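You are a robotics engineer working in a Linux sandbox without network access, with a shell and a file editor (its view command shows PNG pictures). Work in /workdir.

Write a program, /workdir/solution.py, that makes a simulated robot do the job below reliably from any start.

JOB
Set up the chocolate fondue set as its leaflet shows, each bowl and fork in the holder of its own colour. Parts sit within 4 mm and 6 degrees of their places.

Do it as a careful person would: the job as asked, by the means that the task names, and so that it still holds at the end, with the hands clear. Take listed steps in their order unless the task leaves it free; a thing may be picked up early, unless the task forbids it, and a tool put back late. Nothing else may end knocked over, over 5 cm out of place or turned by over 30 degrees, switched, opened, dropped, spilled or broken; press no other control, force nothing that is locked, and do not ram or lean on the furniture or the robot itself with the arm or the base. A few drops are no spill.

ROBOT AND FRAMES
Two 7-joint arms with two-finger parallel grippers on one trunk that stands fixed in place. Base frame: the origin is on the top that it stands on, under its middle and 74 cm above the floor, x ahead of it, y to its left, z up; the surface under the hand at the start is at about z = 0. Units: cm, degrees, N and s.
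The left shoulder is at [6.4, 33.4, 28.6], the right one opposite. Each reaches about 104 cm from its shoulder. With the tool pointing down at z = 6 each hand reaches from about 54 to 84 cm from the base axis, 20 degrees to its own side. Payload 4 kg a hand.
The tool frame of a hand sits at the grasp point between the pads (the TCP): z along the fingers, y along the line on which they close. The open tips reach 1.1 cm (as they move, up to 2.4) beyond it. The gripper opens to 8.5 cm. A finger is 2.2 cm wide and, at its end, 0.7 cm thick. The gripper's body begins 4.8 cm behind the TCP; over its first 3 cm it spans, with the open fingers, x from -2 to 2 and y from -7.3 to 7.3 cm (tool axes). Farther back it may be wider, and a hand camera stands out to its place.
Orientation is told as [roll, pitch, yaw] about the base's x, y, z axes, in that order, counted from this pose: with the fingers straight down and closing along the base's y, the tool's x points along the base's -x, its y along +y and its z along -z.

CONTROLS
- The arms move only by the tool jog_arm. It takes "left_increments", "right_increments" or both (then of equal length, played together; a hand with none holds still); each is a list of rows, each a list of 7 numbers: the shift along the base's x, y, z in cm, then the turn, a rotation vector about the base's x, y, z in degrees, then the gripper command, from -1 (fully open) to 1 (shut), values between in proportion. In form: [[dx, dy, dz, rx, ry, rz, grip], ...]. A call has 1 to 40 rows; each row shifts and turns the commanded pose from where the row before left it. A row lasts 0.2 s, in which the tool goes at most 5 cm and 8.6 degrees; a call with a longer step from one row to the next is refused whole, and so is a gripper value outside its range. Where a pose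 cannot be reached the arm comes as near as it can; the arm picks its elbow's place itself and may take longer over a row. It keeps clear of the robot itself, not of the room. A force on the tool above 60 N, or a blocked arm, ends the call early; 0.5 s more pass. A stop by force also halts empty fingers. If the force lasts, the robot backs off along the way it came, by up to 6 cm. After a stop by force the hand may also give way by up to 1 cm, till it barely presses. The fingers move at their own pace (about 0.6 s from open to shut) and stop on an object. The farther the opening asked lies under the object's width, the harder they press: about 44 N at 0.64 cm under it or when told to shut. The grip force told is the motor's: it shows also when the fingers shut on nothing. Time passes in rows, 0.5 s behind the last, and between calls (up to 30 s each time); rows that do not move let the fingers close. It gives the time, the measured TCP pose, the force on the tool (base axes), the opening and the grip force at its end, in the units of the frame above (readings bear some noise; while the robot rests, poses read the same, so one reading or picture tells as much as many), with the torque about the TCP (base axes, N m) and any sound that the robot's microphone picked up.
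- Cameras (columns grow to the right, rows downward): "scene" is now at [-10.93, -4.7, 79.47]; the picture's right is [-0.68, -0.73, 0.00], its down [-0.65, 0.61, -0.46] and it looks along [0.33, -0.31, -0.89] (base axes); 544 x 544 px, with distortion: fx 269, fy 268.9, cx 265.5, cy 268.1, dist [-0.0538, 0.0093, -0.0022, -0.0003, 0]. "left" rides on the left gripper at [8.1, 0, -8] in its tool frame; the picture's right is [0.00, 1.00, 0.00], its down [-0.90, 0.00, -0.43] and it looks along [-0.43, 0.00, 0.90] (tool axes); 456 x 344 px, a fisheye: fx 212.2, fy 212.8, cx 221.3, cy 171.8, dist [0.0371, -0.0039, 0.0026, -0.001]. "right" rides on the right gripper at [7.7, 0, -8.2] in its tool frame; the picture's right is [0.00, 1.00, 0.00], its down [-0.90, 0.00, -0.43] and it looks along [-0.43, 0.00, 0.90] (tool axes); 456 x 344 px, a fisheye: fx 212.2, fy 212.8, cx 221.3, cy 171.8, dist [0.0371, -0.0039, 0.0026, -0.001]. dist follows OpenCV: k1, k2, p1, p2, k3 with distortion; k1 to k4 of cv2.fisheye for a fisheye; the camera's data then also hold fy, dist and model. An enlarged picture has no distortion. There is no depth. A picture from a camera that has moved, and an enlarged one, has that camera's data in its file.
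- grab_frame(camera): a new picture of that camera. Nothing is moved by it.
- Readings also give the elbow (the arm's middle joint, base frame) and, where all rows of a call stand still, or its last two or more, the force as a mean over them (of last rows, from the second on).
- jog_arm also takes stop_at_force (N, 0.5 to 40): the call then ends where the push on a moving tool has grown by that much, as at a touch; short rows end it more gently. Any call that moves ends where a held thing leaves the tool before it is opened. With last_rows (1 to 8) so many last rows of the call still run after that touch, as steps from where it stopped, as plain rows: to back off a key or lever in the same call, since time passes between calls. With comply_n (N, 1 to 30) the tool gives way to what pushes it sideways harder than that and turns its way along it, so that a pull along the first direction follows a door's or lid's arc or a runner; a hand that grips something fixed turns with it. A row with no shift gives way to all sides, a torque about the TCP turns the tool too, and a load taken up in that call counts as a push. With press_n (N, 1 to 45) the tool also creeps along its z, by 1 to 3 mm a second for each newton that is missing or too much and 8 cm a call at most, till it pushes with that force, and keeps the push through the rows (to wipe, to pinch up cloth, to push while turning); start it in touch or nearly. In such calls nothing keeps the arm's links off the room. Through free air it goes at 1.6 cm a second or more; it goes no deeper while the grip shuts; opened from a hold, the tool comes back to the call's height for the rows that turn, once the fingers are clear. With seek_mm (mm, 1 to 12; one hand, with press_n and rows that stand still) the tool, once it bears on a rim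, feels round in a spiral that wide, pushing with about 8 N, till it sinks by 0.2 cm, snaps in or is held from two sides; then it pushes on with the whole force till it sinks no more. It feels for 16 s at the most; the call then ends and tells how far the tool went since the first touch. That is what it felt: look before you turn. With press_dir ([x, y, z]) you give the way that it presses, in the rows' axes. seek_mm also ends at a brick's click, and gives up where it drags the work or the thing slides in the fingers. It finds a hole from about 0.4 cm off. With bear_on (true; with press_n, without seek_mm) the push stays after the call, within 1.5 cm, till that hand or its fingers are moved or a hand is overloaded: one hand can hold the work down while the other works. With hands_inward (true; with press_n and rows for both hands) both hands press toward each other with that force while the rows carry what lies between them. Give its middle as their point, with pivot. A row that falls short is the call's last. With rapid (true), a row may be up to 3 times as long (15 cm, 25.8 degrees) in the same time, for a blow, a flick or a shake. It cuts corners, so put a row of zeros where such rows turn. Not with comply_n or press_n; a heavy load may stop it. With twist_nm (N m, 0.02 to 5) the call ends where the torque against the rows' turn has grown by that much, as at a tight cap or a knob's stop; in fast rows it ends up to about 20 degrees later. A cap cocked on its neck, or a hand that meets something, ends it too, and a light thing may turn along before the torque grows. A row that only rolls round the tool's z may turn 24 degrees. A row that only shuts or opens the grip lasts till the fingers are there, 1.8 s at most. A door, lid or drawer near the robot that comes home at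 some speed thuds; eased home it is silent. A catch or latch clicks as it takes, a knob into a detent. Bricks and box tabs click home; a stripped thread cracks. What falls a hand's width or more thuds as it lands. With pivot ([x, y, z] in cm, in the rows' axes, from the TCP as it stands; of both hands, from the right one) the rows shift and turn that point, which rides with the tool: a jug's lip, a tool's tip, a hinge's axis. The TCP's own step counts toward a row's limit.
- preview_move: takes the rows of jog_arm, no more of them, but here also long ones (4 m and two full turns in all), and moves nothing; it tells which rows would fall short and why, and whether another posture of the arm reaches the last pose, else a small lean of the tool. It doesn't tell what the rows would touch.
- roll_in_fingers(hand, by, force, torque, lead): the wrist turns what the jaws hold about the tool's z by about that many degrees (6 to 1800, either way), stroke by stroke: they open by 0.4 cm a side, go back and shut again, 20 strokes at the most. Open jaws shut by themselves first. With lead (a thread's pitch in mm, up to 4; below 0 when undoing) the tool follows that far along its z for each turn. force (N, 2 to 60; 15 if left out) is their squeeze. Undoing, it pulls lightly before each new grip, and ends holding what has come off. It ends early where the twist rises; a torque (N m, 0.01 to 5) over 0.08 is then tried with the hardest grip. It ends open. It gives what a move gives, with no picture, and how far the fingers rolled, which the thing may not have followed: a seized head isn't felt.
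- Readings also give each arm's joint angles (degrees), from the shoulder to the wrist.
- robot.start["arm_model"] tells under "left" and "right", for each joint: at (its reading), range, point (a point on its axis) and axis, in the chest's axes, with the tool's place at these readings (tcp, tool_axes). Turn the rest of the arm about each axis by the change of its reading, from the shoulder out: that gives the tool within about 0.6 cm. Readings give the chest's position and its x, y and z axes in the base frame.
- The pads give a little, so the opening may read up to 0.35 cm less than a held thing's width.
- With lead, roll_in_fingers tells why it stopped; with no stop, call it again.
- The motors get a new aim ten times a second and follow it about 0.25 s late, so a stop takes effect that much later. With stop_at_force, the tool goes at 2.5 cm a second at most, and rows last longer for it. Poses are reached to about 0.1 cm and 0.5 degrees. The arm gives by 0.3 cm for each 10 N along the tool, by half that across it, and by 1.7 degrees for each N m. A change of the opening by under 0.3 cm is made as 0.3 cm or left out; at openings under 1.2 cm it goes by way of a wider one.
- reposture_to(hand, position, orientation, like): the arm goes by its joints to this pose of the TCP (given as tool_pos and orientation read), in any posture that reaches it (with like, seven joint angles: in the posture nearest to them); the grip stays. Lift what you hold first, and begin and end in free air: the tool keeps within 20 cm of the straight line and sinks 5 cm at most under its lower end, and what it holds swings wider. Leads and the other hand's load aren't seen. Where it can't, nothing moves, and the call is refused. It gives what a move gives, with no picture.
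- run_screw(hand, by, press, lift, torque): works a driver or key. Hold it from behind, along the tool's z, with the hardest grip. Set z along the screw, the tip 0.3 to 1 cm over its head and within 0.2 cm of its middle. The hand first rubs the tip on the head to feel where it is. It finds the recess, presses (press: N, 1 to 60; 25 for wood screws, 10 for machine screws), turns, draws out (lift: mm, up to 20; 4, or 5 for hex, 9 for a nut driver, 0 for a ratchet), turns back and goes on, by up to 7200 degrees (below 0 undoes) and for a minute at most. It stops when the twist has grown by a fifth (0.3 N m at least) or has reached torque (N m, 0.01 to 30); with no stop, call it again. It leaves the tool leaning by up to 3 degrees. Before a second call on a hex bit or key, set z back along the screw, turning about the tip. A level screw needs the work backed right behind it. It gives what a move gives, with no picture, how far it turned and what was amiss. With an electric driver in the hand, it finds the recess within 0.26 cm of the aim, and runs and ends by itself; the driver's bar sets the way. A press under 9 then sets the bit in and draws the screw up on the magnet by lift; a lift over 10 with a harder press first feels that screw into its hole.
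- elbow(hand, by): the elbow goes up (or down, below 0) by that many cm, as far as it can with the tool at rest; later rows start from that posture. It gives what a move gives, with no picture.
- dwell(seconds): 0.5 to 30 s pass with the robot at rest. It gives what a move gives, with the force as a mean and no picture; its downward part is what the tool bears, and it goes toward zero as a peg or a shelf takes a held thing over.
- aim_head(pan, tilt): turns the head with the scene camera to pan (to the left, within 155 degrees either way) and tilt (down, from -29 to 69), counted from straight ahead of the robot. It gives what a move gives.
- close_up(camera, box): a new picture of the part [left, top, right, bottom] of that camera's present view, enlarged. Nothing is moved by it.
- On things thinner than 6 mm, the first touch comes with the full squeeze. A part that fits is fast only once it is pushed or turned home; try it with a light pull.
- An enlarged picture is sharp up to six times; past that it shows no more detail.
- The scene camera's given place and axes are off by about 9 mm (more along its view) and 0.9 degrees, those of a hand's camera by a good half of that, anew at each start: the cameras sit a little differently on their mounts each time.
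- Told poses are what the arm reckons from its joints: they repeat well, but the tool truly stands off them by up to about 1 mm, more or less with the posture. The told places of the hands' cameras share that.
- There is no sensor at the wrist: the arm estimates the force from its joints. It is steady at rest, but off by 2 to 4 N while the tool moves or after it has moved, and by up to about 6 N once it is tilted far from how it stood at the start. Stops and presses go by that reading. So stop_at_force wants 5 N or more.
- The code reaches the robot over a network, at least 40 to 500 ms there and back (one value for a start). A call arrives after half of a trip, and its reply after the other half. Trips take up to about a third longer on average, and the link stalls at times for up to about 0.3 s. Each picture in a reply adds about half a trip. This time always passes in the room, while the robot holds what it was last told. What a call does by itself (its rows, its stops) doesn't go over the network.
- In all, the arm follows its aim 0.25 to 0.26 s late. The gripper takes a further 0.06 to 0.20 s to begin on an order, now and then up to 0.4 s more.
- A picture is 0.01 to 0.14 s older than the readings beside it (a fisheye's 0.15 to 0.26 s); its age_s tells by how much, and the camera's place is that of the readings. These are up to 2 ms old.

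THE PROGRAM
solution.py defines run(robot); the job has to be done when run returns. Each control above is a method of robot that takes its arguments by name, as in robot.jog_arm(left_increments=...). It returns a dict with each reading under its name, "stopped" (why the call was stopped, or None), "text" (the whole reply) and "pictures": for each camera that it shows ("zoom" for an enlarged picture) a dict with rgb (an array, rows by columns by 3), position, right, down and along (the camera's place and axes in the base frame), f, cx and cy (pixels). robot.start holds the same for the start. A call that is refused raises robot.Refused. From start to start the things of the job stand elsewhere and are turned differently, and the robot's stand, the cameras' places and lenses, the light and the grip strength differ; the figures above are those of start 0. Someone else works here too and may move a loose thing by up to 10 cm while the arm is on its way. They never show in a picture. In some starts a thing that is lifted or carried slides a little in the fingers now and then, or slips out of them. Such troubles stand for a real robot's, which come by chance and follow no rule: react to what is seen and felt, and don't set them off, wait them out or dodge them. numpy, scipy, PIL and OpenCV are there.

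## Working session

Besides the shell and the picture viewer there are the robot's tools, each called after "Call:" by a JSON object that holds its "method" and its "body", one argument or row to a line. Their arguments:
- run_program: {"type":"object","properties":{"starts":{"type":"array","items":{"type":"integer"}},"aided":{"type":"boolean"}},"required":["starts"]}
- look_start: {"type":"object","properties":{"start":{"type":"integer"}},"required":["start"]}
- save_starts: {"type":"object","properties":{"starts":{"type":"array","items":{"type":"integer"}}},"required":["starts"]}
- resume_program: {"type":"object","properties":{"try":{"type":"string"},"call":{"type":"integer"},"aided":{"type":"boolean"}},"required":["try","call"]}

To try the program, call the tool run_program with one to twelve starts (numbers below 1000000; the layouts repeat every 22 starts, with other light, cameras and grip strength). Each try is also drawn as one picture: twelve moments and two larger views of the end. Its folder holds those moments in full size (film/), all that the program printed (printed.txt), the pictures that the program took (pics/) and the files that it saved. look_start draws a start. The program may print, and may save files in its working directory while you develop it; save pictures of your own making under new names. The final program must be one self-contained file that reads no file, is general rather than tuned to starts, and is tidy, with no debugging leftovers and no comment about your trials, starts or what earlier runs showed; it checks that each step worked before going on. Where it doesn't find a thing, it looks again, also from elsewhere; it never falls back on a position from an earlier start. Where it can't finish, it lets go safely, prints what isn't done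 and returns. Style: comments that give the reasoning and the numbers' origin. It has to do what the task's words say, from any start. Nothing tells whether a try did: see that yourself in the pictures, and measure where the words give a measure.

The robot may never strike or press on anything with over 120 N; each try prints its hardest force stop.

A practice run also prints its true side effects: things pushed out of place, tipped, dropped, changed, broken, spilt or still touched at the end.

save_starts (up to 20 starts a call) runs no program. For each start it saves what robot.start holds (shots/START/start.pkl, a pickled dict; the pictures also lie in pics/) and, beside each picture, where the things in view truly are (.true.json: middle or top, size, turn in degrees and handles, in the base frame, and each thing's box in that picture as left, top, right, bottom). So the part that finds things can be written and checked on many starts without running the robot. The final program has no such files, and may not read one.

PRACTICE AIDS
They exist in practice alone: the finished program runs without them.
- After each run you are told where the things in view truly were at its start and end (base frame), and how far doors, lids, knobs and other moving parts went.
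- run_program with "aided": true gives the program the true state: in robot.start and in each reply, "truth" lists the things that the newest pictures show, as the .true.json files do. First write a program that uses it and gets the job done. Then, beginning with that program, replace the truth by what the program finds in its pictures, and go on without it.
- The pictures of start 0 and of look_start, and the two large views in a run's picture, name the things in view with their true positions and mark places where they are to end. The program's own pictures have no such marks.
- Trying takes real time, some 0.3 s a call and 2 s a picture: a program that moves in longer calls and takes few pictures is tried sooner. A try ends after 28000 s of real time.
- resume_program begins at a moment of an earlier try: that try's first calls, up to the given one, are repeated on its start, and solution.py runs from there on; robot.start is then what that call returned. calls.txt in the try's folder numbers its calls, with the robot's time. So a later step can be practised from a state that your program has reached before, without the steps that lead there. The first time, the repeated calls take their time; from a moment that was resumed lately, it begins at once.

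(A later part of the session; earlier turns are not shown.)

```bash
cd /workdir; cat src/d_hand.py src/e_arm.py src/f_parts.py
```

```text
# ------------------------------------------------------------------------------- the arm and its hand

FULL_OPENING = 8.5
FINGERS_DOWN = np.diag([-1.0, 1.0, -1.0])
UPPER_ARM, FOREARM, HAND_LENGTH = 42.1, 31.4, 31.0    # from the arm model: joint to joint to TCP


def fingertip(opening):
    """How far the tips reach past the TCP: they swing on links of 5.75 cm, from 1.1 to 2.45."""
    return np.sqrt(5.75 ** 2 - (opening / 2 - 0.55) ** 2) - 3.3


def finger_solids(opening):
    """Pad, backing and links of both fingers, in the tool's frame."""
    h, tip = opening / 2, fingertip(opening)
    knuckle_y, knuckle_z = (np.interp(opening, (0, 2.1, 5.5, 8.5), v)
                            for v in ((5.0, 5.5, 6.0, 6.1), (-5.7, -6.3, -7.3, -8.2)))
    solids = []
    for s in (1, -1):
        solids += [block((-1.1, 1.1), (s * h, s * (h + 0.7)), (tip - 3.75, tip)),
                   block((-0.9, 0.9), (s * (h + 0.7), s * (h + 1.35)), (tip - 4.3, tip - 0.6)),
                   bar((0, s * (h + 1.0), tip - 4.1), (0, s * (h + 2.8), tip - 5.1), 1.4, 0.7),
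                   bar((0, s * (h + 2.4), tip - 4.9), (0, s * knuckle_y, knuckle_z), 1.4, 0.7),
                   bar((0, s * knuckle_y, knuckle_z), (0, s * 3.1, -8.4), 1.4, 0.7),
                   bar((0, s * (h + 0.7), tip - 4.4), (0, s * 1.3, -7.5), 1.95, 0.6)]
    return solids


HAND_BODY = [block((-2, 2), (-2.5, 2.5), (-8, -4.8)), block((-2, 2), (-4, 4), (-9.5, -7)),
             drum(3.9, -17, -8.5), drum(4.7, -HAND_LENGTH - 4, -17),
             block((-5.1, -2.8), (-1.6, 1.6), (-11.5, -7.9)),
             block((3.7, 9.7), (-1.5, 1.5), (-12, -7.7)),      # the camera on its stalk
             block((3.5, 7.8), (-4.5, 4.5), (-16.3, -13))]
FOREARM_POINTS = drum(4.7, 0, FOREARM).skin(4.0)


@lru_cache(maxsize=None)
def hand_points(opening):
    return np.vstack([s.skin(1.1) for s in finger_solids(opening)] + [s.skin(2.0) for s in HAND_BODY])


def fixed_solids(shoulder):
    """The arm's own column and shoulder, and the mast of the scene camera."""
    x, y, z = shoulder
    return [drum(4.7, 0, z - 8, x, y), drum(6.0, z - 8, z + 6, x, y),
            drum(5.2, 0, 6), block((-5, 7.5), (-4, 4), (3, 12)), bar((3, 0, 8), (-9, 0, 78), 4.0)]


def camera_pose(picture):
    u, _, v = np.linalg.svd(np.array([picture['right'], picture['down'], picture['along']], float).T)
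    return Pose(picture['position'], u @ v)


def tool_pose(readings, hand='right'):
    R = Rotation.from_euler('xyz', readings[hand + '_orientation'], degrees=True).as_matrix()
    return Pose(readings[hand + '_tool_pos'], R @ FINGERS_DOWN)


def level(tool):
    """Upright axes with y along the tool's closing line."""
    return turn(z=heading(tool.R[:, 1]) - 90)


def leaning(yaw, tilt):
    """The tool's turn: tilt leans the fingers about their closing line, the way the camera looks."""
    return turn(z=yaw) @ turn(y=-tilt) @ FINGERS_DOWN


class Setback(Exception):
    """A step did not work out; the part is looked for and the step is tried again."""


class Arm:
    """The right arm with its gripper and camera. It reaches the whole set alone."""

    def __init__(self, robot):
        start = robot.start
        self.robot, self.readings, self.lens = robot, start, start['pictures']['right']
        self.aim, self.opening = tool_pose(start), FULL_OPENING
        joints = np.array(start['arm_model']['right']['point'])
        self.shoulder = np.r_[joints[0, :2], joints[1, 2]] + start['chest position']
        self.fixed = fixed_solids(self.shoulder)
        self.told_mounts = [self.aim.inverse() @ camera_pose(self.lens)]
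        self.seat, self.white = Pose(), None    # the camera's offset from its told place; the table's colour

    # ---- reach

    def posture(self, tool):
        """Elbow and wrist with the elbow up, and the wrist's distance, bend and roll."""
        wrist = tool.p - HAND_LENGTH * tool.axis
        out = wrist - self.shoulder
        far = np.linalg.norm(out)
        along = (UPPER_ARM ** 2 - FOREARM ** 2 + far ** 2) / (2 * far)
        rise = np.sqrt(max(UPPER_ARM ** 2 - along ** 2, 0))
        elbow = self.shoulder + along * unit(out) + rise * unit(UP - out * out[2] / far ** 2)
        hinge = np.cross(tool.axis, wrist - elbow) @ tool.R
        roll = np.degrees(np.arctan2(-hinge[0], hinge[1]))
        return elbow, wrist, far, angle_between(wrist - elbow, tool.axis), roll

    def strain(self, tool):
        """0 for an easy pose, 1 or more at the limits.

        The elbow folds to a wrist distance of 24.3 cm and stretches to 73; the wrist bends by 117
        degrees, is singular when straight, and rolls by 175, of which the elbow's swivel takes 30.
        The elbow would meet the wall behind the table at x = -17, and it may swivel 6 cm that way.
        """
        elbow, wrist, far, bend, roll = self.posture(tool)
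        return max((29 - far) / 3.5, (far - 65) / 6, (22 - bend) / 12, (bend - 100) / 10, (abs(roll) - 110) / 35,
                   (20 - np.linalg.norm((wrist - self.shoulder)[:2])) / 6, (-5 - elbow[0]) / 4, 0)

    def body(self, tool, opening, load=np.zeros((0, 3))):
        """Points on the hand, on its load and round the forearm."""
        elbow, wrist = self.posture(tool)[:2]
        forearm = Pose(wrist, swing(UP, elbow - wrist)) @ FOREARM_POINTS
        return np.vstack([tool @ hand_points(opening), tool @ load, forearm])

    def polar(self, tool):
        """A pose as (radius, azimuth, height, yaw) round the arm's column, and its lean.

        The yaw counts from the camera being outside, where the last joint is in mid range.
        """
        out = tool.p - self.shoulder
        facing = heading(tool.R[:, 1]) - 90
        place = np.array([np.hypot(*out[:2]), heading(out), tool.p[2], wrap(facing - heading(out) - 180)])
        return place, turn(z=-facing) @ tool.R

    def from_polar(self, place, lean):
        radius, azimuth, height, yaw = place
        return Pose(turn(z=azimuth) @ (radius, 0, height) + self.shoulder * (1, 1, 0),
                    turn(z=azimuth + yaw + 180) @ lean)

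    def arch(self, end, height, bulge, upright):
        """A way that rises to a height, swings round the column that much farther out, and sinks."""
        (a, lean_a), (b, lean_b) = self.polar(self.aim), self.polar(end)
        roll = self.readings['right_joint angles'][6]
        a[3] = roll + wrap(a[3] - roll)
        tops = [(np.array([v[0] + bulge, v[1], max(height, v[2]), v[3]]), FINGERS_DOWN if upright else lean)
                for v, lean in ((a, lean_a), (b, lean_b))]
        corners = [(a, lean_a), *tops, (b, lean_b)]
        path = [self.aim]
        for (u, lean_u), (v, lean_v) in zip(corners, corners[1:]):
            lean = turn_vector(lean_v @ lean_u.T)
            dr, da, dz, dyaw = v - u
            length = np.linalg.norm([dr, np.radians(da) * max(u[0], v[0]), dz])
            count = int(np.ceil(max(length / 2.5, abs(da + dyaw) / 8, np.linalg.norm(lean) / 5) - 1e-6))
            path += [self.from_polar(u + s * (v - u), turn(*s * lean) @ lean_u)
                     for s in np.arange(1, count + 1) / max(count, 1)]
        return path

    def route(self, end, solids, opening, load=np.zeros((0, 3))):
        """The lowest and shortest arch to a pose that keeps 2 cm from everything, or else 1 cm."""
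        def room(path):
            return gaps(np.vstack([self.body(tool, opening, load) for tool in path]), solids, 2.0)

        allowed = max(1, self.strain(self.aim), self.strain(end)) + 0.05
        # Loose things may have been moved meanwhile, so the empty hand passes over the tallest, the
        # pot. A load is carried low and 7 cm inside the table's edge, where a fall does least harm.
        floor = max(min(self.aim.p[2], end.p[2]), 0 if len(load) else 10)
        farthest = max(40, self.aim.p[0] + 1, end.p[0] + 1) if len(load) else np.inf
        arches = grid(np.arange(0, 45 - floor, 2.0), np.arange(-12, 25, 4.0), (0, 10))
        arches = arches[np.argsort(np.abs(arches) @ (2, 1, 1), kind='stable')]
        at_ends = room([self.aim, end])
        for margin in (2.0, 1.0):
            for rise, bulge, upright in arches:
                path = self.arch(end, floor + rise, bulge, upright)
                if (all(tool.p[0] <= farthest and self.strain(tool) <= allowed for tool in path)
                        and (room(path) >= np.minimum(margin, at_ends) - 0.3).all()):
                    return path
        raise Setback('there is no free way')

    # ---- moving

    def jog(self, rows, **options):
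        """Run rows of shift and turn; False if they ended early."""
        grip = 1 - 2 * self.opening / FULL_OPENING
        for first in range(0, len(rows), 40):
            self.readings = self.robot.jog_arm(
                right_increments=[[*map(float, row), grip] for row in rows[first:first + 40]], **options)
            if self.readings['stopped'] or 'out of reach' in self.readings['text']:
                self.aim = self.tool
                return False
        return True

    @property
    def tool(self):
        return tool_pose(self.readings)

    def follow(self, path, pace=3.5, **options):
        """Run along poses at up to pace cm a row, easing in and out; False if it ended early."""
        path = [self.aim, *path]
        efforts = [max(np.linalg.norm(b.p - a.p) / pace, np.linalg.norm(turn_vector(b.R @ a.R.T)) / (2 * pace))
                   for a, b in zip(path, path[1:])]
        marks = np.cumsum([0, *efforts]) + 1e-9 * np.arange(len(path))
        ease = max(1.0, pace)    # rows to full speed, which makes 25 cm/s2
        speeds = np.ones(1)
        while speeds.sum() < marks[-1]:
            steps = np.arange(1, len(speeds) + 2)
            speeds = np.minimum(1, np.minimum(steps, steps[::-1]) / ease)
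        rows, last = [], self.aim
        for at in np.interp(np.cumsum(speeds) / speeds.sum() * marks[-1], marks, np.arange(len(path))):
            i = min(int(at), len(path) - 2)
            pose = between(path[i], path[i + 1], at - i)
            rows.append(np.r_[pose.p - last.p, turn_vector(pose.R @ last.R.T)])
            last = pose
        self.aim = path[-1]
        return self.jog(rows, **options)

    def move(self, *path, pace=2.0):
        if not self.follow(path, pace):
            raise Setback(self.readings['stopped'] or 'the arm fell short')

    def traverse(self, path, pace):
        """Follow a route in legs of 70 degrees, since the elbow sags sideways in a long swing."""
        swung = abs(self.polar(path[-1])[0][1] - self.polar(path[0])[0][1])
        for leg in np.array_split(path, 1 + swung // 70):
            self.move(*leg, pace=pace)
            for _ in range(5):    # 0.8 cm under its top, the elbow has swivelled by 15 to 20 degrees
                if self.posture(self.aim)[0][2] - self.readings['right_elbow'][2] > 0.8:
                    self.readings = self.robot.elbow(hand='right', by=20)

    def feel(self, *path, pace):
        """Go along poses till something is touched; False if it was.

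        The force reading errs by up to 4 N in motion, so 7 N is the lightest sure touch.
        """
        return self.follow(path, pace, stop_at_force=7)

    def set_opening(self, opening):
        self.opening = float(np.clip(opening, 0, FULL_OPENING))
        self.jog([np.zeros(6)])

    @property
    def width(self):
        return self.readings['right_grip_width']

    # ---- looking

    @property
    def told_mount(self):
        """The camera's told place on the tool; single readings scatter by 0.1 degrees."""
        mean = Rotation.from_matrix([mount.R for mount in self.told_mounts]).mean()
        return Pose(np.mean([mount.p for mount in self.told_mounts], 0), mean.as_matrix())

    def box_round(self, points):
        """The square of the fisheye picture that holds the points."""
        local = (self.aim @ self.told_mount @ self.seat).inverse() @ points
        angle = np.arctan2(np.hypot(local[:, 0], local[:, 1]), local[:, 2])
        bent = angle * np.polyval([*self.lens['dist'][::-1], 1], angle ** 2)
        pixels = unit(local[:, :2]) * bent[:, None] * self.lens['f'] + (self.lens['cx'], self.lens['cy'])
        size = np.array(self.lens['rgb'].shape[1::-1])
        size[1] = min(size[1], 280)    # lower down there is only the hand
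        low, high = np.clip(pixels.min(0), 0, size), np.clip(pixels.max(0), 0, size)
        half = np.clip((high - low).max() / 2, 40, 140)    # sharp to six times, undistorted to 90 degrees
        middle = np.clip((low + high) / 2, half, size - half)
        return [int(v) for v in (*middle - half, *middle + half)]

    def look(self, *regions):
        """A view of each set of points; None stands for the wide view past the fingers."""
        # The arm creeps on after a move, and a picture is 0.25 s older than its told pose.
        self.readings = self.robot.dwell(seconds=0.8)
        views = []
        for points in regions:
            box = [int(self.lens['cx']) - 140, 0, int(self.lens['cx']) + 140, 250]
            reply = self.robot.close_up(camera='right', box=box if points is None else self.box_round(points))
            picture = reply['pictures']['zoom']
            told = camera_pose(picture)
            self.told_mounts.append(self.tool.inverse() @ told)
            tool = told @ self.told_mount.inverse()
            screens = [tool @ solid.grown(0.2) for solid in finger_solids(self.width)] + self.fixed
            views.append(View(picture, told @ self.seat, tool, screens, self.white))
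        return views


def park_left_arm(robot):
    """Swing the left arm about its own column till it points straight ahead, out of the way."""
    start = robot.start
    axis = np.array(start['arm_model']['left']['point'][0]) + start['chest position']
    out = (np.array(start['left_tool_pos']) - axis) * (1, 1, 0)
    count = int(abs(heading(out)) / 3.5) + 1    # 3.5 degrees keep a row under 5 cm at full reach
    step = -heading(out) / count
    places = [turn(z=i * step) @ out for i in range(count + 1)]
    robot.jog_arm(left_increments=[[*map(float, b - a), 0, 0, float(step), -1] for a, b in zip(places, places[1:])])


# ------------------------------------------------------------------------------- parts and their grips

# A way to hold a part: outer and inner radius of the wall between the fingers (inner 0: across the
# whole part), the heights of the fingertips and of the wall's top, and the most the hand may lean.
Hold = namedtuple('Hold', 'outer inner low top tilt')
# tool: its pose in the part's frame; kind: the same for grips that differ only by the part's symmetry;
# opening: that of the fingers as they come in; way: the direction in which the hand leaves.
Grip = namedtuple('Grip', 'tool width opening cost kind way', defaults=(UP,))


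def pinch(hold, tilt, side=0):
    """The tool's pose for a hold on an upright part, closing along y, and the width that it holds."""
    # The piece of a leaning pad that is below the top reaches this far each way from the pad's
    # lowest corner; the part is centred on it. A pad is 2.2 cm wide.
    lean, bite, sign = np.radians(abs(tilt)), hold.top - hold.low, np.sign(tilt) or 1
    ahead, behind = min(2.2 * np.cos(lean), bite / (np.tan(lean) + 1e-9)), bite * np.tan(lean)
    width = 2 * hold.outer
    if hold.inner:    # the flat inner pad spans a chord of the wall
        width = hold.outer - np.sqrt(hold.inner ** 2 - (ahead + behind) ** 2 / 4)
    corner = np.array([sign * (behind - ahead) / 2, side * (hold.outer - width / 2), hold.low])
    R = leaning(0, tilt)
    return Pose(corner - R @ (1.1 * sign, 0, fingertip(width)), R), round(width, 1)


class Thing:
    def __init__(self, name, shape):
        self.name, self.shape, self.pose = name, shape, None

    @property
    def solids(self):
        return [self.pose @ solid for solid in self.shape.solids] if self.pose else []

    @property
    def middle(self):
        return self.solids[0].pose.p

    def bounds(self, margin=0.0):
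        return np.vstack([solid.grown(margin).skin(10) for solid in self.solids])


class Part(Thing):
    """seat: its place on the board; depth: how far it sinks in there; on: the part that carries it."""

    def __init__(self, name, shape, holds, seat, depth, on=None, slot=None):
        super().__init__(name, shape)
        self.holds, self.seat, self.depth, self.on = holds, Pose(seat), depth, on
        self.slot = slot    # its pose in the rack, while it stands there
        self.rest = None    # its measured pose on the board, once it is seated
        self.play = IN_RACK if slot else ON_TABLE
        self.radius = shape.solids[0].half[0]
        self.is_rod, self.can_lie = self.radius < 1, 2 * self.radius < FULL_OPENING
        self.skin = np.vstack([solid.skin(1.0) for solid in shape.solids])

    def standing_grips(self):
        for rank, hold in enumerate(self.holds):
            for tilt, side in grid(span(hold.tilt, 5), (1, -1) if hold.inner else (0,)):
                tool, width = pinch(hold, tilt, side)
                for azimuth in range(0, 360, 10):
                    turned = spun(azimuth) @ tool
                    if self.shape is not POT or abs(heading(turned.p)) > 50:    # clear of the handle
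                        kind = rank, tilt, side, azimuth % (self.shape.symmetry or 10)
                        yield Grip(turned, width, width + 1.8, rank + (tilt / 25) ** 2, kind)

    def lying_grips(self, pose):
        """Grips across a fallen part. A hand that leans by 45 degrees can stand it up in one turn."""
        for rod in self.shape.rods:
            heights = rod.pose.p[2] + np.array([-0.7, 0, 0.7]) * rod.half[2]
            # The tips pass the part's axis by 0.9 cm, by 0.4 on a rod that lies flat, and by none
            # on a thick part. Beside something tall the hand also tips sideways.
            for kind in product(heights, (0.9, 0.4) if self.is_rod else (0.9, 0), range(0, 360, 30), span(54, 9), (0, 12, -12)):
                height, bite, yaw, tilt, roll = kind
                tool, width = pinch(Hold(rod.half[0], 0, -bite, 0, tilt), tilt)
                frame = Pose(pose @ (height * UP), turn(z=heading(pose.axis) + yaw) @ turn(x=roll))
                tool = pose.inverse() @ frame @ tool
                if abs(tool.R[2, 1]) < 0.1:
                    cost = (tilt / 25) ** 2 + (angle_between(tool.axis, -UP) / 25) ** 2 + abs(roll) / 4 - bite
                    yield Grip(tool, width, width + 1.1, cost - height / 10, kind)

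    def grips(self, pose):
        """The ways to take the part at a pose, the plainest first."""
        grips = []
        if angle_between(pose.axis, UP) < 40:
            # The fingers close about level, and a rod's lower end points the camera's way to be seen.
            grips = [grip for grip in self.standing_grips() if abs(pose.R[2] @ grip.tool.R[:, 1]) < 0.17
                     and not (self.is_rod and grip.tool.R[2, 0] > 0.01)]
        elif self.can_lie:
            grips = self.lying_grips(pose)
        return sorted(grips, key=lambda grip: grip.cost)


def leaflet_steps():
    """The parts in the leaflet's order. The fingertips stay 0.25 cm or more above each holder's rim."""
    cup = Part('burner cup', CUP, [Hold(2.4, 0, 0.75, 2.1, 45)], (0, 0, BOARD_TOP), 0.5)
    light = Part('tea light', TEA_LIGHT, [Hold(1.9, 0, 0.8, 1.55, 40)], (0, 0, BOARD_TOP + 1.4), 0.7)
    legs = [Part(f'leg {i + 1}', LEG, [Hold(0.6, 0, 4.5, 7.5, 45)], (*LEG_SOCKETS[i], BOARD_TOP), 1.8,
                 slot=RACK_LEGS[i]) for i in range(3)]
    ring = Part('pot ring', RING, [Hold(6.4, 3.5, 0.35, 1.8, 25)], (0, 0, 7.9), 1.2)
    # Beside the column and the ring there is room only for a hand that holds the bowl by its wall.
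    bowls = [Part(f'{colour} bowl', BOWLS[colour], [Hold(2.7, 0, 1.1, 3.2, 45), Hold(2.7, 2.4, 1.5, 3.2, 40)],
                  (*place, BOARD_TOP), 0.6) for colour, place in BOWL_HOLDERS.items()]
    pot = Part('pot', POT, [Hold(5.2, 4.8, 4.0, 6.6, 30)], (0, 0, 9.1), 0.6, ring)
    lid = Part('lid', LID, [Hold(1.2, 0, 2.2, 3.6, 30)], (0, 0, 15.1), 0.6, pot)
    forks = [Part(f'{colour} fork', FORKS[colour], [Hold(0.6, 0, 12.2, 15.5, 45)], (*place, BOARD_TOP), 6.0,
                  slot=RACK_FORKS[colour]) for colour, place in FORK_TUBES.items()]
    return [cup, light, *legs, ring, *bowls, pot, lid, *forks]
```

```bash
cd /workdir; cat src/g_scene.py
```

```text
# ------------------------------------------------------------------------- knowing where things are

TABLE = block((-50, 100), (-150, 100), (-5, 0))
INNER_TABLE = block((5, 43), (-84, 14), (-1, 20))    # 4 cm or more inside its edges
WORK_AREA = (-8, 50), (-92, 14)    # the right arm's share of the table, in x and y
# Azimuths, radius and height of the hand on two arcs round its column, from which it sees all that.
ARCS = ((-65, -32, 0, 32, 65), 36, 40), ((50, 17, -17, -50, -80), 42, 30)


class Scene:
    """The things of the set, and the moves and looks that find and measure them."""

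    def __init__(self, robot):
        self.arm, self.parts = Arm(robot), leaflet_steps()
        self.board, self.leaflet = Thing('board', BOARD), Thing('leaflet', LEAFLET)
        self.rack = Thing('rack', rack_shape())
        self.things = [self.board, self.leaflet, self.rack, *self.parts]
        # Room that unknown things may fill: at first the whole table, as high as the forks stand.
        self.unknown = block((-5, 50), (-95, 20), (0, 17))
        self.load = self.grip = self.held = None    # the part in the hand, how it was taken, how it sits now

    def solids(self, *but):
        return [solid for thing in self.things if thing not in but for solid in thing.solids]

    def obstacles(self, *but):
        return [TABLE, self.unknown, *self.arm.fixed, *self.solids(self.load, *but)]

    # ---- moving about

    def awkwardness(self, tools, opening, solids):
        """What speaks against the hand being at these poses: strain and tight gaps. inf rules out."""
        strain = max(self.arm.strain(tool) for tool in tools)
        if strain >= 1 or any(abs(self.arm.polar(tool)[0][3]) > 155 for tool in tools):
            return np.inf
        room = gaps(np.vstack([self.arm.body(tool, opening) for tool in tools]), solids, 2.0)
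        # The table is known exactly, so coming near it costs nothing.
        return np.inf if room.min() < 0.1 else 3 * strain ** 2 + ((2.0 - room[1:]) ** 4).sum() / 4

    def travel(self, end):
        if self.load:
            self.arm.traverse(self.arm.route(end, self.obstacles(), self.grip.width, self.held @ self.load.skin), 2.0)
        else:
            self.arm.traverse(self.arm.route(end, self.obstacles(), self.arm.opening), 3.5)

    def views_of(self, target, distance, yaws, region=None):
        """Look at a point from that far, as near as may be to each of the yaws (see Arm.polar)."""
        mount, solids, views = self.arm.told_mount, self.obstacles(), []
        ahead = mount @ (distance * unit(np.array([0, -0.15, 1])))    # above the fingers in the picture
        azimuth = heading(target - self.arm.shoulder)
        for yaw in yaws:
            best = np.inf, None
            for change, tilt in grid(span(180, 15), span(30, 10)):
                R = leaning(azimuth + 180 + yaw + change, tilt)
                tool = Pose(target - R @ ahead, R)
                eye = (tool @ mount).p
                # A thing in the line of sight or a like earlier view makes a place worth less.
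                cost = abs(change) / 60 + abs(tilt) / 40 + sum(np.linalg.norm(eye - v.camera.p) < 8 for v in views)
                if cost < best[0] and all(solid.entry(eye, target) > 1 for solid in self.arm.fixed):
                    cost += 2 * any(solid.entry(eye, target) < 1 - 3 / distance for solid in solids)
                    best = cheapest(best, (cost + self.awkwardness([tool], FULL_OPENING, solids), tool))
            if best[1]:
                self.travel(best[1])
                views += self.arm.look(region)
        return views

    def sweep(self, azimuths, radius, height):
        views = []
        for azimuth in azimuths:
            self.travel(self.arm.from_polar((radius, azimuth, height, 0), FINGERS_DOWN))
            views += self.arm.look(None)
        return views

    # ---- finding

    def room_at(self, places, *but):
        """How far each place is from the nearest thing."""
        room = np.full(len(places), np.inf)
        for solid in self.solids(*but) + self.arm.fixed:
            room = np.minimum(room, solid.distance(places))
        return room

    def riders(self, thing):
        """The parts that stand in the rack or on the board, with their poses there."""
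        poses = [(part, part.slot if thing is self.rack else part.rest) for part in self.parts]
        return [(part, pose) for part, pose in poses if pose and thing in (self.rack, self.board)]

    def set_pose(self, thing, pose):
        thing.pose = pose
        for part, local in self.riders(thing):
            part.pose = pose @ local

    def find_standing(self, thing, views, area=WORK_AREA):
        """Find a thing that stands on the table."""
        riders = self.riders(thing)
        family = [thing] + [part for part, _ in riders]
        shape = rack_shape([(slot, part.shape) for part, slot in riders]) if thing is self.rack else thing.shape
        places = grid(*(np.arange(*ends, 0.4) for ends in area), [0])
        found = search(shape, places[self.room_at(places + 0.4 * UP, *family) > 1], views, self.solids(*family))
        # Parts reach a merit of 0.45 to 0.85 and look-alikes 0.25. The board and the rack, whose
        # many thin edges blur in wide views, reach 0.25 and have no look-alikes.
        if not found or found[0][0] < (0.33 if thing in self.parts else 0.13):
            return False
        self.set_pose(thing, found[0][1])
        return True

    def find_fallen(self, part, views, area):
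        """Find a part that may lie anyhow, on the table or on other things, and prove it from near by."""
        places, others, tried = grid(*(np.arange(*ends, 0.5) for ends in area), np.arange(0.6, 18, 0.8)), self.solids(part), []
        if self.leaflet.pose:    # its drawings show the parts too
            places = places[(self.leaflet.solids[0].distance(places) > 2.5) | (places[:, 2] < 3)]
        # The true pose has a merit of 0.4 to 0.9, from near by too; shadows and wood reach 0.35.
        for merit, part.pose in search_fallen(part.shape, places, views, others):
            if merit > 0.25 and len(tried) < 3 and all(np.linalg.norm(part.middle - place) > 4 for place in tried):
                tried.append(part.middle)
                near = self.views_of(part.middle, 23, (-60, 60), part.bounds(2.0))
                nearby = places[np.linalg.norm(places - part.middle, axis=1) < 4]
                found = search_fallen(part.shape, nearby, near, others) if near else []
                if found and found[0][0] > 0.4:
                    part.pose, part.play = found[0][1], FALLEN
                    if self.measure(part, near, ROUGHLY_KNOWN) > WELL_SEEN:
                        return True
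        part.pose = None
        return False

    def look_for(self, thing, find, near=None):
        """Look round the place where a thing last was, then over the whole table, till find succeeds."""
        views = []
        if near is not None:
            views = self.views_of(near * (1, 1, 0), 34, (-70, 0, 70))
            if find(thing, views, [np.clip((at - 20, at + 20), *ends) for at, ends in zip(near, WORK_AREA)]):
                return
        for arc in ARCS[::-1]:
            views += self.sweep(*arc)
            if find(thing, views, WORK_AREA):
                return
        raise Setback(f'the {thing.name} was not found')

    def balance_white(self, views):
        """The table top is the greyest third of what lies at its height."""
        table = grid(np.arange(5, 45, 2.0), np.arange(-75, 0, 2.0), [0])
        colours = np.vstack([view.sample(view.rgb, view.project(table))[view.shows(table)] for view in views])
        greyness = colours.min(1) / (colours.max(1) + 0.1)
        self.arm.white = np.median(colours[greyness > np.percentile(greyness, 67)], 0)
        for view in views:
            view.white = self.arm.white

    def calibrate(self, views):
        """Fit the camera's true seat to the board, seen with the hand turned different ways."""
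        views += self.views_of(self.board.pose @ (BOARD_TOP * UP), 36, (70, 0, -70), self.board.bounds(1.5))
        told = views[0].camera
        self.board.pose, share = fit(BOARD, self.board.pose, views, [], UPRIGHT,
                                     reaches=(14, 10, 7, 5, 3, 2), seat_spread=(0.7,) * 6)
        if share < 0.4:
            raise Setback('the pictures do not agree on the board')
        self.arm.seat = self.arm.seat @ told.inverse() @ views[0].camera

    def survey(self):
        """Find the whole set before anything is touched."""
        views = self.sweep(*ARCS[0])
        self.balance_white(views)
        if not self.find_standing(self.board, views):
            self.look_for(self.board, self.find_standing)
        self.calibrate(views)
        # The leaflet stands behind the arm's column; it matters only as an obstacle.
        behind, steps = Pose((-2, -40, 0)), grid(span(6, 0.6), span(30, 0.6), [0], [0], [0], [0])
        (_, step), = edge_matches(LEAFLET, behind, steps, behind, views, [], 0.8)
        pose, share = fit(LEAFLET, behind.nudged(step, behind), views, [], UPRIGHT, reaches=(6, 4, 2.5))
        self.leaflet.pose = pose if share > 0.5 else None
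        # Large things first, as they hide small ones; a tea light can pass for the cup, but not the reverse.
        for thing in [self.rack] + [part for part in self.parts[::-1] if not part.slot]:
            if not self.find_standing(thing, views):
                self.look_for(thing, self.find_standing)
        # Other people's things begin left of the set; they are up to 14 cm high.
        edge = max(thing.bounds()[:, 1].max() for thing in (self.board, self.rack, *self.parts))
        self.unknown = block((8, 50), (edge + 2.5, 60), (0, 14))

    # ---- measuring

    def measure(self, thing, views, play):
        """Set a thing's pose right from views; returns the share of its outline that was seen there."""
        if not thing.shape.symmetry:
            play = play._replace(search=play.search[:5] + (0,))
        pose, share = locate(thing.shape, thing.pose, views, self.solids(thing), play, Pose(thing.middle))
        if share > SEEN:
            self.set_pose(thing, pose)
        return share

    def measure_board(self, views):
        self.set_pose(self.board, Pose(self.board.pose.p * (1, 1, 0), turn(z=heading(self.board.pose.R[:, 0]))))
        return self.measure(self.board, views, ON_TABLE._replace(search=(0.6, 0.6, 0, 0, 0, 0)))

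    def measure_load(self, views):
        """Measure the part in the fingers, where it may have slid or swung about the closing line."""
        part, tool = self.load, views[0].tool
        pads = Pose(tool @ (0, 0, fingertip(self.grip.width) - 1), level(tool))
        pose, share = locate(part.shape, tool @ self.held, views, self.solids(part), IN_FINGERS, pads)
        if share > SEEN:
            self.held = tool.inverse() @ pose
        part.pose = tool @ self.held
        return share
```

```bash
cd /workdir; cat src/h_job.py; cat dev/hook.py
```

```text
# ------------------------------------------------------------------------------------------ the job

STAND_OFF = 7.0    # from this far off, the camera sees the part past the fingers
# The holders' chamfers catch an error of 0.2 cm. After a miss the part is measured anew and then
# offered beside the aim, most of all along x, the line of sight, where the camera measures worst.
OFFERS = (0, 0), (0, 0), (0.25, 0), (-0.25, 0), (0, 0.2), (0, -0.2), (0.45, 0), (-0.45, 0)
# For each attempt at a part: the hand's favoured yaw, so that a setback is not met the same way again,
# and the most it may slant at the goal. From 60 degrees on, the camera no longer sees the holder.
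ATTEMPTS = (0, 60), (0, 60), (70, 60), (-70, 60), (0, 95), (120, 60), (-120, 95), (0, 60), (0, 95)


class Job(Scene):
    favoured_yaw, most_slant = ATTEMPTS[0]
    way_out = None    # the pose to back out to, while the hand is down between things

    # ---- choosing how to hold a part

    def goal(self, part):
        """Where the part is to be: on its seat, centred on the part that carries it."""
        shift = (part.on.rest.p - part.on.seat.p) * (1, 1, 0) if part.on and part.on.rest else 0
        return self.board.pose @ part.seat.shifted(shift)

    def ease_of(self, tool, opening, solids, way=UP):
        """The awkwardness of coming straight to a pose and leaving again."""
        tools = [tool] + [tool.shifted(0.5 * UP + far * way) for far in (2.2, 4.8, 7.5)]
        return self.awkwardness(tools, opening, solids) + abs(self.arm.polar(tool)[0][3] - self.favoured_yaw) / 200

    def best_placing(self, part, held, width):
        """(cost, tool pose) of the easiest way to hold the part at its goal."""
        # A rod has to point the camera's way, to be measured, and a fork has to be held by its handle.
        if angle_between(held.axis, -UP) > self.most_slant or part.is_rod and (held.axis[0] > 0.2 or width < 1):
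            return np.inf, None
        solids = self.obstacles(part)
        tools = [self.goal(part) @ spun(angle) @ held.inverse() for angle in range(0, 360, part.shape.symmetry or 10)]
        return cheapest(*((self.ease_of(tool, width + 1, solids), tool) for tool in tools))

    def ways_out(self, part, pose):
        """The directions in which a part can be drawn away, the steepest first."""
        if angle_between(pose.axis, UP) < 40:
            return [pose.axis if angle_between(pose.axis, UP) > 10 else UP]
        solids, points = self.obstacles(part), pose @ part.skin
        ways = [UP] + [turn(z=heading(pose.axis) + azimuth) @ turn(y=slope) @ UP
                       for slope in (35, 75) for azimuth in range(0, 360, 45)]
        least = np.minimum(gaps(points, solids, 1), 0) - 0.25
        return [way for way in ways
                if (gaps(np.vstack([points + 0.5 * UP + far * way for far in range(9)]), solids, 1) > least).all()]

    def best_grip(self, part, pose):
        """(cost, grip) of the grip that is easiest at both ends.

        One that takes the part but does not suit the goal is the last resort: the part is then
        set aside and taken anew.
        """
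        solids, ways, placings, best = self.obstacles(part), self.ways_out(part, pose), {}, (np.inf, None)
        for grip in part.grips(pose):
            tool = pose @ grip.tool
            if grip.cost + placings.get(grip.kind, 0) >= best[0] or self.awkwardness([tool], grip.opening, solids) >= best[0]:
                continue
            for way in ways:
                cost = grip.cost + 10 * (1 - way[2]) + self.ease_of(tool, grip.opening, solids, way)
                if cost < best[0]:
                    if grip.kind not in placings:
                        placings[grip.kind] = min(40, self.best_placing(part, grip.tool.inverse(), grip.width)[0])
                    best = cheapest(best, (cost + placings[grip.kind], grip._replace(way=way)))
                if cost < np.inf:
                    break
        return best

    # ---- taking a part

    @property
    def holding(self):
        return self.load and self.arm.width > self.grip.width / 2

    def take(self, part):
        arm, (cost, grip) = self.arm, self.best_grip(part, part.pose)
        if part.shape is LEG and angle_between(part.pose.axis, UP) > 40:    # both its ends are alike
            flipped = part.pose @ Pose(2 * LEG.solids[0].pose.p, turn(x=180))
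            cost, grip, part.pose = cheapest((cost, grip, part.pose), (*self.best_grip(part, flipped), flipped))
        if not grip:
            raise Setback('there is no room to take it')
        arm.opening, off = grip.opening, 0.5 * UP + (STAND_OFF - 0.5) * grip.way
        self.travel((part.pose @ grip.tool).shifted(off))
        views = arm.look(part.bounds(1.5))
        if self.measure(part, views, part.play) < WELL_SEEN:
            raise Setback('it is not where it was')
        tool = part.pose @ grip.tool
        self.way_out = tool.shifted(off)
        arm.move(self.way_out)
        # A lying rod leaves 0.6 cm under its axis, so the tips feel for what it lies on.
        deeper = 0.3 if part.is_rod and part.play is FALLEN else 0
        if not arm.feel(tool.shifted(0.5 * UP), tool.shifted(-deeper * UP), pace=0.5):
            if arm.tool.p[2] - tool.p[2] > deeper:
                raise Setback('the fingers met something')
            arm.move(arm.tool.shifted(0.15 * UP))
        # Someone may have moved it meanwhile, so the last look has to show it by itself.
        views += arm.look(part.bounds(1.0))
        settled = part.play._replace(search=(0,) * 6)
        if self.measure(part, views[1:], settled) < SEEN or self.measure(part, views, settled) < WELL_SEEN:
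            raise Setback('it is not where it was')
        arm.set_opening(0)
        if abs(arm.width - grip.width) > min(0.5, 0.6 * grip.width):
            raise Setback('the fingers did not close on it')
        # Closing centres the part and lays its axis along the pads.
        seen = views[1].tool.inverse() @ part.pose
        self.held = Pose(seen.p, swing(seen.axis, seen.axis * (1, 0, 1)) @ seen.R)
        self.held.p[1] = grip.tool.inverse().p[1]
        self.load, self.grip, self.way_out, part.slot = part, grip, None, None
        # A standing part is lifted 2 cm more than a socket or tube is deep.
        far = STAND_OFF if part.play is FALLEN else part.depth + 1.5
        arm.move(arm.aim.shifted(0.5 * UP), arm.aim.shifted(0.5 * UP + far * grip.way), pace=1.0)

    # ---- setting it in

    def errors(self, part):
        """How far the part is from its goal: sideways at the holder's mouth, up, in tilt and in turn."""
        off = self.goal(part).inverse() @ part.pose
        step = part.shape.symmetry
        twist = abs(wrap(heading(off.R[:, 0]) * 360 / step) * step / 360) if step else 0
        return np.hypot(*(off @ (part.depth * UP))[:2]), off.p[2], angle_between(off.axis, UP), twist

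    def check_seat(self, part):
        """Note whether the part, as last measured, sits within the 4 mm and 6 degrees."""
        sideways, up, tilt, twist = self.errors(part)
        # A part that is perched on its holder has one side raised by the holder's depth, 0.5 cm or
        # more. A fork leans in its tube, which puts it up to 0.25 cm farther aside.
        raised = abs(up) + part.radius * np.sin(np.radians(tilt))
        seated = sideways < 0.4 + 0.04 * part.depth and raised < 0.4 and max(tilt, twist) < 6
        part.rest = self.board.pose.inverse() @ part.pose if seated else None
        return seated

    def aligned(self, part, tool):
        """The tool pose nearest to the given one that holds the part at its goal."""
        goal, now = self.goal(part), tool @ self.held
        angle = heading(goal.R.T @ swing(now.axis, goal.axis) @ now.R[:, 0])
        step = part.shape.symmetry
        return goal @ spun(step * round(angle / step) if step else angle) @ self.held.inverse()

    def sight(self, part):
        """Measure the held part and the board from one place, so that the camera's errors cancel.

        Returns the tool's pose, or None if the board is not where it was.
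        """
        part.pose = self.arm.aim @ self.held
        views = self.arm.look(part.bounds(1.5), None)
        if not self.holding or self.measure_load(views[:1]) < SEEN:
            raise Setback('it is not seen in the fingers')
        return views[0].tool if self.measure_board(views) > SEEN else None

    def hover(self, part, height):
        """Bring the part that high over its goal; returns the tool pose that would seat it."""
        for _ in range(4):
            cost, tool = self.best_placing(part, self.held, self.grip.width)
            if cost == np.inf:
                raise Setback('it cannot be set in as it is held')
            self.travel(tool.shifted(height * UP))
            tool = self.sight(part)
            sideways, _, tilt, _ = self.errors(part)
            if not tool:
                self.look_for(self.board, self.find_standing, self.board.middle)
            elif sideways < 0.6 and tilt < 3:
                return self.aligned(part, tool)
        raise Setback('it does not come over its holder')

    def has_sunk_in(self, part):
        part.pose = self.arm.tool @ self.held
        if self.errors(part)[1] > 0.25:    # on a rim it stops 0.5 cm or more higher
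            return False
        # A fork can also glance off and sink beside its tube, 1 cm or more from the middle.
        return part.shape not in FORKS.values() or self.sight(part) and self.errors(part)[0] < 0.6

    def let_go(self):
        self.arm.set_opening(self.arm.width + 1.0)
        self.load = None
        self.arm.move(self.arm.aim.shifted(STAND_OFF * UP), pace=1.5)

    def put(self, part):
        arm, height = self.arm, part.depth + 3.5
        for offer in OFFERS:
            tool = self.hover(part, height)
            tool = tool.shifted(level(tool) @ (*offer, 0))
            arm.move(tool.shifted(height * UP), tool.shifted((part.depth + 1.0) * UP), pace=1.0)
            arm.feel(tool.shifted(-0.2 * UP), pace=0.25)
            if self.has_sunk_in(part):
                break
            arm.move(tool.shifted(height * UP), pace=1.0)
        else:
            raise Setback('it does not go in')
        part.pose = self.aligned(part, arm.tool) @ self.held
        self.let_go()
        views = arm.look(part.bounds(1.5), None)
        self.measure_board(views)
        if self.measure(part, views[:1], IN_SEAT) < SEEN or not self.check_seat(part):
            raise Setback('it does not sit right')

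    # ---- after a setback

    def free_places(self, part):
        """The roomiest places on the table, 7 cm apart."""
        places = grid(np.arange(10, 39, 2.0), np.arange(-80, self.unknown.pose.p[1] - self.unknown.half[1], 2.0), [0])
        room, roomy = self.room_at(places + UP, part), []
        while len(roomy) < 24 and room.max() > 2.5:
            roomy.append(places[room.argmax()])
            room[np.linalg.norm(places - roomy[-1], axis=1) < 7] = 0
        return roomy

    def best_resting(self, part, slant):
        """(cost, tool pose) that lays the held part on free table at a slant, where it is best taken anew."""
        R = turn(y=slant) @ turn(z=90 - heading(self.held.R[1]))
        points = part.skin @ R.T
        rest = Pose(-np.r_[(points.min(0) + points.max(0))[:2] / 2, points[:, 2].min()], R)
        # Where the fingertips reach lower than the part, it drops that last bit.
        drop = max(0, 0.25 - (rest @ self.held.inverse() @ hand_points(self.grip.width))[:, 2].min())
        suited = (grip for grip in part.grips(rest) if self.best_placing(part, grip.tool.inverse(), grip.width)[0] < 30)
        regrips, solids, best = list(islice(suited, 12)), self.obstacles(), (np.inf, None)
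        for place, yaw in product(self.free_places(part) if drop < 1 else (), range(0, 360, 20)):
            pose = Pose(place) @ spun(yaw) @ rest
            tool, skin = pose.shifted(drop * UP) @ self.held.inverse(), pose @ part.skin
            cost = drop + np.linalg.norm(place - self.arm.aim.p) / 30 + self.ease_of(tool, self.grip.width + 1, solids)
            if cost < best[0] and INNER_TABLE.distance(skin).max() < 0 and gaps(skin, solids[1:], 1.5).min() >= 1.5:
                cost += min([40] + [grip.cost + self.ease_of(pose @ grip.tool, grip.opening, solids) for grip in regrips])
                best = cheapest(best, (cost, tool))
        return best

    def set_aside(self, part):
        """Lay the held part on the table: upright, else on its side, else as flat as the hand allows."""
        options = [(0,)] * (not part.is_rod) + [(slant, -slant) for slant in (90, 75, 60)] * bool(part.can_lie)
        tool = next(filter(None, (cheapest(*(self.best_resting(part, slant) for slant in slants))[1] for slants in options)), None)
        if tool:
            with suppress(Setback):
                self.travel(tool.shifted(4 * UP))
        # The part may sit otherwise than is thought, so it is let go only where it is felt to rest.
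        lowest = (self.arm.aim @ self.held @ part.skin)[:, 2].min()
        if self.holding:
            self.arm.feel(self.arm.aim.shifted(-(lowest + 1) * UP), pace=0.3)
        part.pose = self.arm.tool @ self.held
        self.let_go()

    def free_hand(self, part):
        """Leave the hand empty, open and above everything."""
        arm = self.arm
        if self.holding:
            self.set_aside(part)
        elif self.load:
            part.pose, self.load = arm.tool @ self.held, None
        arm.set_opening(max(arm.opening, arm.width + 1.0))
        if self.way_out:
            arm.follow([arm.aim.shifted(0.5 * UP), self.way_out], 1.0)
        arm.follow([arm.aim.shifted(max(20 - arm.aim.p[2], 0.1) * UP)], 2.0)
        arm.set_opening(FULL_OPENING)
        self.way_out = None

    def find_again(self, part, trust_rack):
        near = part.middle if part.pose else None
        if part.slot and trust_rack:
            self.look_for(self.rack, self.find_standing, self.rack.middle)
        else:
            part.pose = part.slot = part.rest = None
            self.look_for(part, self.find_fallen, near)

    # ---- the whole

    def settle(self, part, lost=False):
        """Get a part onto its seat from wherever it is; False if every attempt failed."""
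        for attempt, (self.favoured_yaw, self.most_slant) in enumerate(ATTEMPTS):
            try:
                if attempt or lost:
                    self.free_hand(part)
                    self.find_again(part, trust_rack=attempt < 2)
                if not self.check_seat(part):
                    self.take(part)
                    self.put(part)
                return True
            except Setback as setback:
                print(f'{part.name}: {setback}')
        self.free_hand(part)
        return False

    def inspect(self):
        """Look the finished set over; returns the parts that are not seen on their seats.

        The others are hidden under the pot and the lid, which would not sit right without them.
        """
        whole = np.vstack([thing.bounds(1.0) for thing in (self.board, *self.parts)])
        views = self.views_of(self.board.pose @ (8 * UP), 34, (-70, 0, 70), whole)
        self.measure_board(views)
        exposed = [part for part in self.parts if part.name.endswith(('bowl', 'lid', 'fork'))]
        return [part for part in exposed if self.measure(part, views, IN_SEAT) < SEEN or not self.check_seat(part)]

    def work(self):
        for attempt in range(3):
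            try:
                self.survey()
                break
            except Setback as setback:
                print(f'survey: {setback}')
        else:
            return
        # The leaflet's order binds, so the work ends at a part that cannot be seated.
        if all(self.settle(part) for part in self.parts):
            for part in self.inspect():
                self.settle(part, lost=True)


def run(robot):
    job = Job(robot)
    try:
        park_left_arm(robot)
        job.work()
    except (Setback, robot.Refused) as reason:
        print(f'stopped: {reason}')
    missing = [part.name for part in job.parts if not part.rest]
    print('Not done: ' + ', '.join(missing) if missing else 'The fondue set is set up.')


# ================= development instrumentation =================
import pickle as _pk, time as _tm, traceback as _tb, os as _os
_L = open('log.txt', 'w')
def _log(*a):
    print(*a, file=_L, flush=True)
np.set_printoptions(precision=2, suppress=True, linewidth=200)
class _Rec:
    def __init__(s, robot):
        s.r = robot; s.start = robot.start; s.Refused = robot.Refused; s.n = 0; s.truth = {}; s.t = 0; s.drop = None
        s.f = open('rec.pkl', 'wb'); _pk.dump(('start', {}, robot.start), s.f); s.note(robot.start)
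    def note(s, r):
        s.t = r.get('t', s.t)
        if r.get('pictures'): s.truth = r.get('truth', [])
    def __getattr__(s, name):
        def call(**k):
            forced = name == 'jog_arm' and s.drop
            if forced:
                rows = k['right_increments']; at = int(s.drop[0] * len(rows)); g = 1 - 2 * (s.drop[1] + 1.2) / 8.5; s.drop = None
                k = dict(right_increments=(rows[:at] + [row[:6] + [g] for row in rows[at:at + 4]] + [[0] * 6 + [1]] * 4)[-40:])
            r = getattr(s.r, name)(**k); s.n += 1; s.note(r)
            if forced: r = dict(r, stopped='FORCED the held thing left the tool')
            _pk.dump((name, k, r), s.f); s.f.flush()
            if name == 'jog_arm' and 'right_increments' in k:
                extra = [l for l in r['text'].split('\n') if not l.startswith(('t:', 'left_', 'right', 'chest', 'head'))]
                if r['stopped'] and 'left the tool' in r['stopped']: _log('  DROP')
                _log('    #%d jog %d rows t=%.0f' % (s.n, len(k['right_increments']), s.t), np.array(r['right_tool_pos']), 'F', r['right_wrist_force'], 'w', r['right_grip_width'], 'q', np.round(r['right_joint angles']).astype(int), (r['stopped'] or '')[:70], *[e[:100] for e in extra if not e.startswith('stopped')])
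            return r
        return call
_NAMES = {'pot': 'fondue pot', 'lid': 'fondue pot lid', 'board': 'fondue board'}
def _true(job, thing):
    n = thing.name; n = _NAMES.get(n, n).replace(' bowl', ' dip bowl').replace(' fork', ' fondue fork')
    if n.startswith('leg'): n = 'stand leg'
    c = [t for t in job.arm.robot.truth if t['name'] == n]
    if not c or not thing.pose: return ''
    h = c[0]['size'][2] / 2; mid = thing.pose @ np.array([2.35 if n == 'fondue pot' else 0, 0, h])
    t = min(c, key=lambda t: np.linalg.norm(mid - t['centre']))
    return 'vs truth %s tilt %s foot %.1f yaw %.0f' % (mid - t['centre'], t['tilt'], t['foot_top_z'][0], wrap(heading(thing.pose.R[:, 0]) - t['yaw'] + 90))
_K = [0]
def _draw(job, thing, views, tag):
    _os.makedirs('dbg', exist_ok=True)
    for v in views[-1:]:
        im = cv2.resize((255 * v.rgb[..., ::-1] ** 0.75).astype(np.uint8), (456, 456))
        if thing.pose:
            P, _ = v.outline(thing.shape, thing.pose, job.solids(thing))
            for u in v.project(thing.pose @ P): cv2.circle(im, tuple(int(x) for x in np.round(u * 16)), 11, (255, 0, 255), -1, cv2.LINE_AA, 4)
        cv2.imwrite('dbg/%03d_%s_%s.png' % (job.arm.robot.n, thing.name.replace(' ', ''), tag), im)
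def _desc(p):
    return '%s tilt %.1f' % (p.p, angle_between(p.axis, UP)) if p else 'None'
def _wrap(cls, name, after):
    if not hasattr(cls, name): return
    f = getattr(cls, name)
    def g(s, *a, **k):
        t = _tm.process_time()
        try: r = f(s, *a, **k)
        except Setback as e:
            if not getattr(e, 'told', 0): _log('  !! Setback in', name, ':', e); e.told = 1
            raise
        after(s, r, _tm.process_time() - t, *a, **k); return r
    setattr(cls, name, g)
def _m(s, r, t, thing, views, *a, **k):
    _log('  measure', thing.name, r if isinstance(r, bool) else '%.2f' % r, _desc(thing.pose), _true(s, thing)); _draw(s, thing, views, 'm')
def _ml(s, r, t, views, *a, **k):
    _log('  load', '%.2f' % r, 'held', s.held.p, turn_vector(s.held.R @ s._h0.R.T), 'slid', s.held.p - s._h0.p, _true(s, s.load), 'cpu %.1f' % t); _draw(s, s.load, views, 'h')
def _cg(s, r, t, part, pose):
    if not r[1]: return _log('== %s #%d no grip' % (part.name, s.arm.robot.n), _desc(pose), 'cpu %.1f' % t)
    tool = pose @ r[1].tool
    _log('== %s #%d' % (part.name, s.arm.robot.n), _desc(pose), 'cost %.1f' % r[0], 'polar', s.arm.polar(tool)[0], 'lean %.0f slant %.0f' % (angle_between(tool.axis, -UP), angle_between(r[1].tool.axis, -UP)), 'w', r[1].width, 'way', r[1].way, 'cpu %.1f' % t)
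def _truths(s, part):
    n = _NAMES.get(part.name, part.name).replace(' bowl', ' dip bowl').replace(' fork', ' fondue fork')
    return [(t['centre'], t['tilt']) for t in s.arm.robot.truth if t['name'] == n or n[:3] == 'leg' == t['name'][-3:]]
_wrap(Scene, 'measure', _m); _wrap(Scene, 'measure_load', _ml); _wrap(Job, 'best_grip', _cg)
_wrap(Scene, 'find_standing', lambda s, r, t, thing, *a, **k: _log('  find', thing.name, r, _desc(thing.pose), _true(s, thing), 'cpu %.1f' % t))
_wrap(Scene, 'find_fallen', lambda s, r, t, thing, *a, **k: _log('  REFIND', thing.name, r, '#%d' % s.arm.robot.n, _desc(thing.pose), _truths(s, thing), 'cpu %.1f' % t))
_wrap(Job, 'hover', lambda s, r, t, part, *a, **k: _log('  hover errors', np.array(s.errors(part))))
_wrap(Job, 'check_seat', lambda s, r, t, part, *a, **k: s.errors(part)[0] < 3 and _log('  SEAT', part.name, r, np.array(s.errors(part))))
_wrap(Job, 'best_resting', lambda s, r, t, part, sl: r[1] and _log('  ASIDE', sl, '%.1f' % r[0], r[1] and _desc(r[1] @ s.held), 'cpu %.1f' % t))
_wrap(Job, 'settle', lambda s, r, t, part, *a, **k: _log('  PUT' if r else '  !! GAVE UP', part.name, 't=%.0f' % s.arm.robot.t))
def _tk(s, r, t, part): s._h0 = s.held
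_wrap(Job, 'take', _tk)
for _n in 'travel', 'look_for': _wrap(Scene, _n, lambda *a, **k: None)
_wrap(Job, 'put', lambda *a, **k: None)
_wrap(Scene, 'calibrate', lambda s, r, t, *a: _log('  seat', s.arm.seat.p, turn_vector(s.arm.seat.R), 'board', s.board.pose.p, _true(s, s.board)))
_wrap(Arm, 'route', lambda s, r, t, *a: _log('    route top %.0f n %d cpu %.1f' % (max(p.p[2] for p in r), len(r), t)))
_sf = search_fallen
def search_fallen(*a):
    r = _sf(*a); _log('   cands', *['%.2f %s;' % (m, _desc(p)) for m, p in r[:4]]); return r
if _FORCE:
    import re as _re
    _travel, _done = Scene.travel, set()
    def _tr(s, end):
        if s.load and _re.search(_FORCE, s.load.name) and s.load.name not in _done:
            _done.add(s.load.name)
            s.arm.robot.drop = (np.random.default_rng(int(abs(s.arm.aim.p[0]) * 1000)).uniform(0.05, 0.95), s.grip.width)
        _travel(s, end)
    Scene.travel = _tr
    ATTEMPTS = ATTEMPTS[:6]
    def _work(s):
        s.survey()
        for part in s.parts:
            if part.on and not part.on.rest or 'ring' in part.name and not all(p.rest for p in s.parts[2:5]): continue
            s.settle(part)
    Job.work = _work
_C = open('cases.pkl', 'wb')
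_P = lambda p: None if p is None else (p.p, p.R)
_S = lambda ss: [(_P(x.pose), x.half, x.is_round) for x in ss]
_vi = View.__init__
_ROBOT = [None]
def _vinit(s, picture, camera, tool, screens, white):
    _vi(s, picture, camera, tool, screens, white); s._rec = (_ROBOT[0].n, _S(screens))
View.__init__ = _vinit
def _case(name):
    f = getattr(Scene, name)
    def g(s, *a, **k):
        thing, views = (s.load, a[0]) if name == 'measure_load' else a[:2]
        _pk.dump(dict(kind=name, name=thing.name, args=[tuple(x) if isinstance(x, tuple) else x for x in a[2:]], kw=k, white=s.arm.white, held=_P(s.held), width=s.grip and s.grip.width, slots=[p.name for p in s.parts if p.slot], rests={p.name: _P(p.rest) for p in s.parts}, unknown=_S([s.unknown]),
                      poses={t.name: _P(t.pose) for t in s.things}, views=[(*v._rec, _P(v.camera), _P(v.tool)) for v in views]), _C); _C.flush()
        return f(s, *a, **k)
    setattr(Scene, name, g)
_case('measure'); _case('measure_load'); _case('find_fallen'); _case('find_standing')
_run = run
_print = print
def print(*a, **k):
    if k: _print(*a, **k)
    elif a[0].startswith(('Not done', 'The fondue', 'stopped', 'CRASH')): _print(a[0][:100]); _log(*a)
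def run(robot):
    _ROBOT[0] = _Rec(robot)
    try: _run(_ROBOT[0])
    except BaseException:
        _log(_tb.format_exc()); print('CRASH', _tb.format_exc()[-80:])
```

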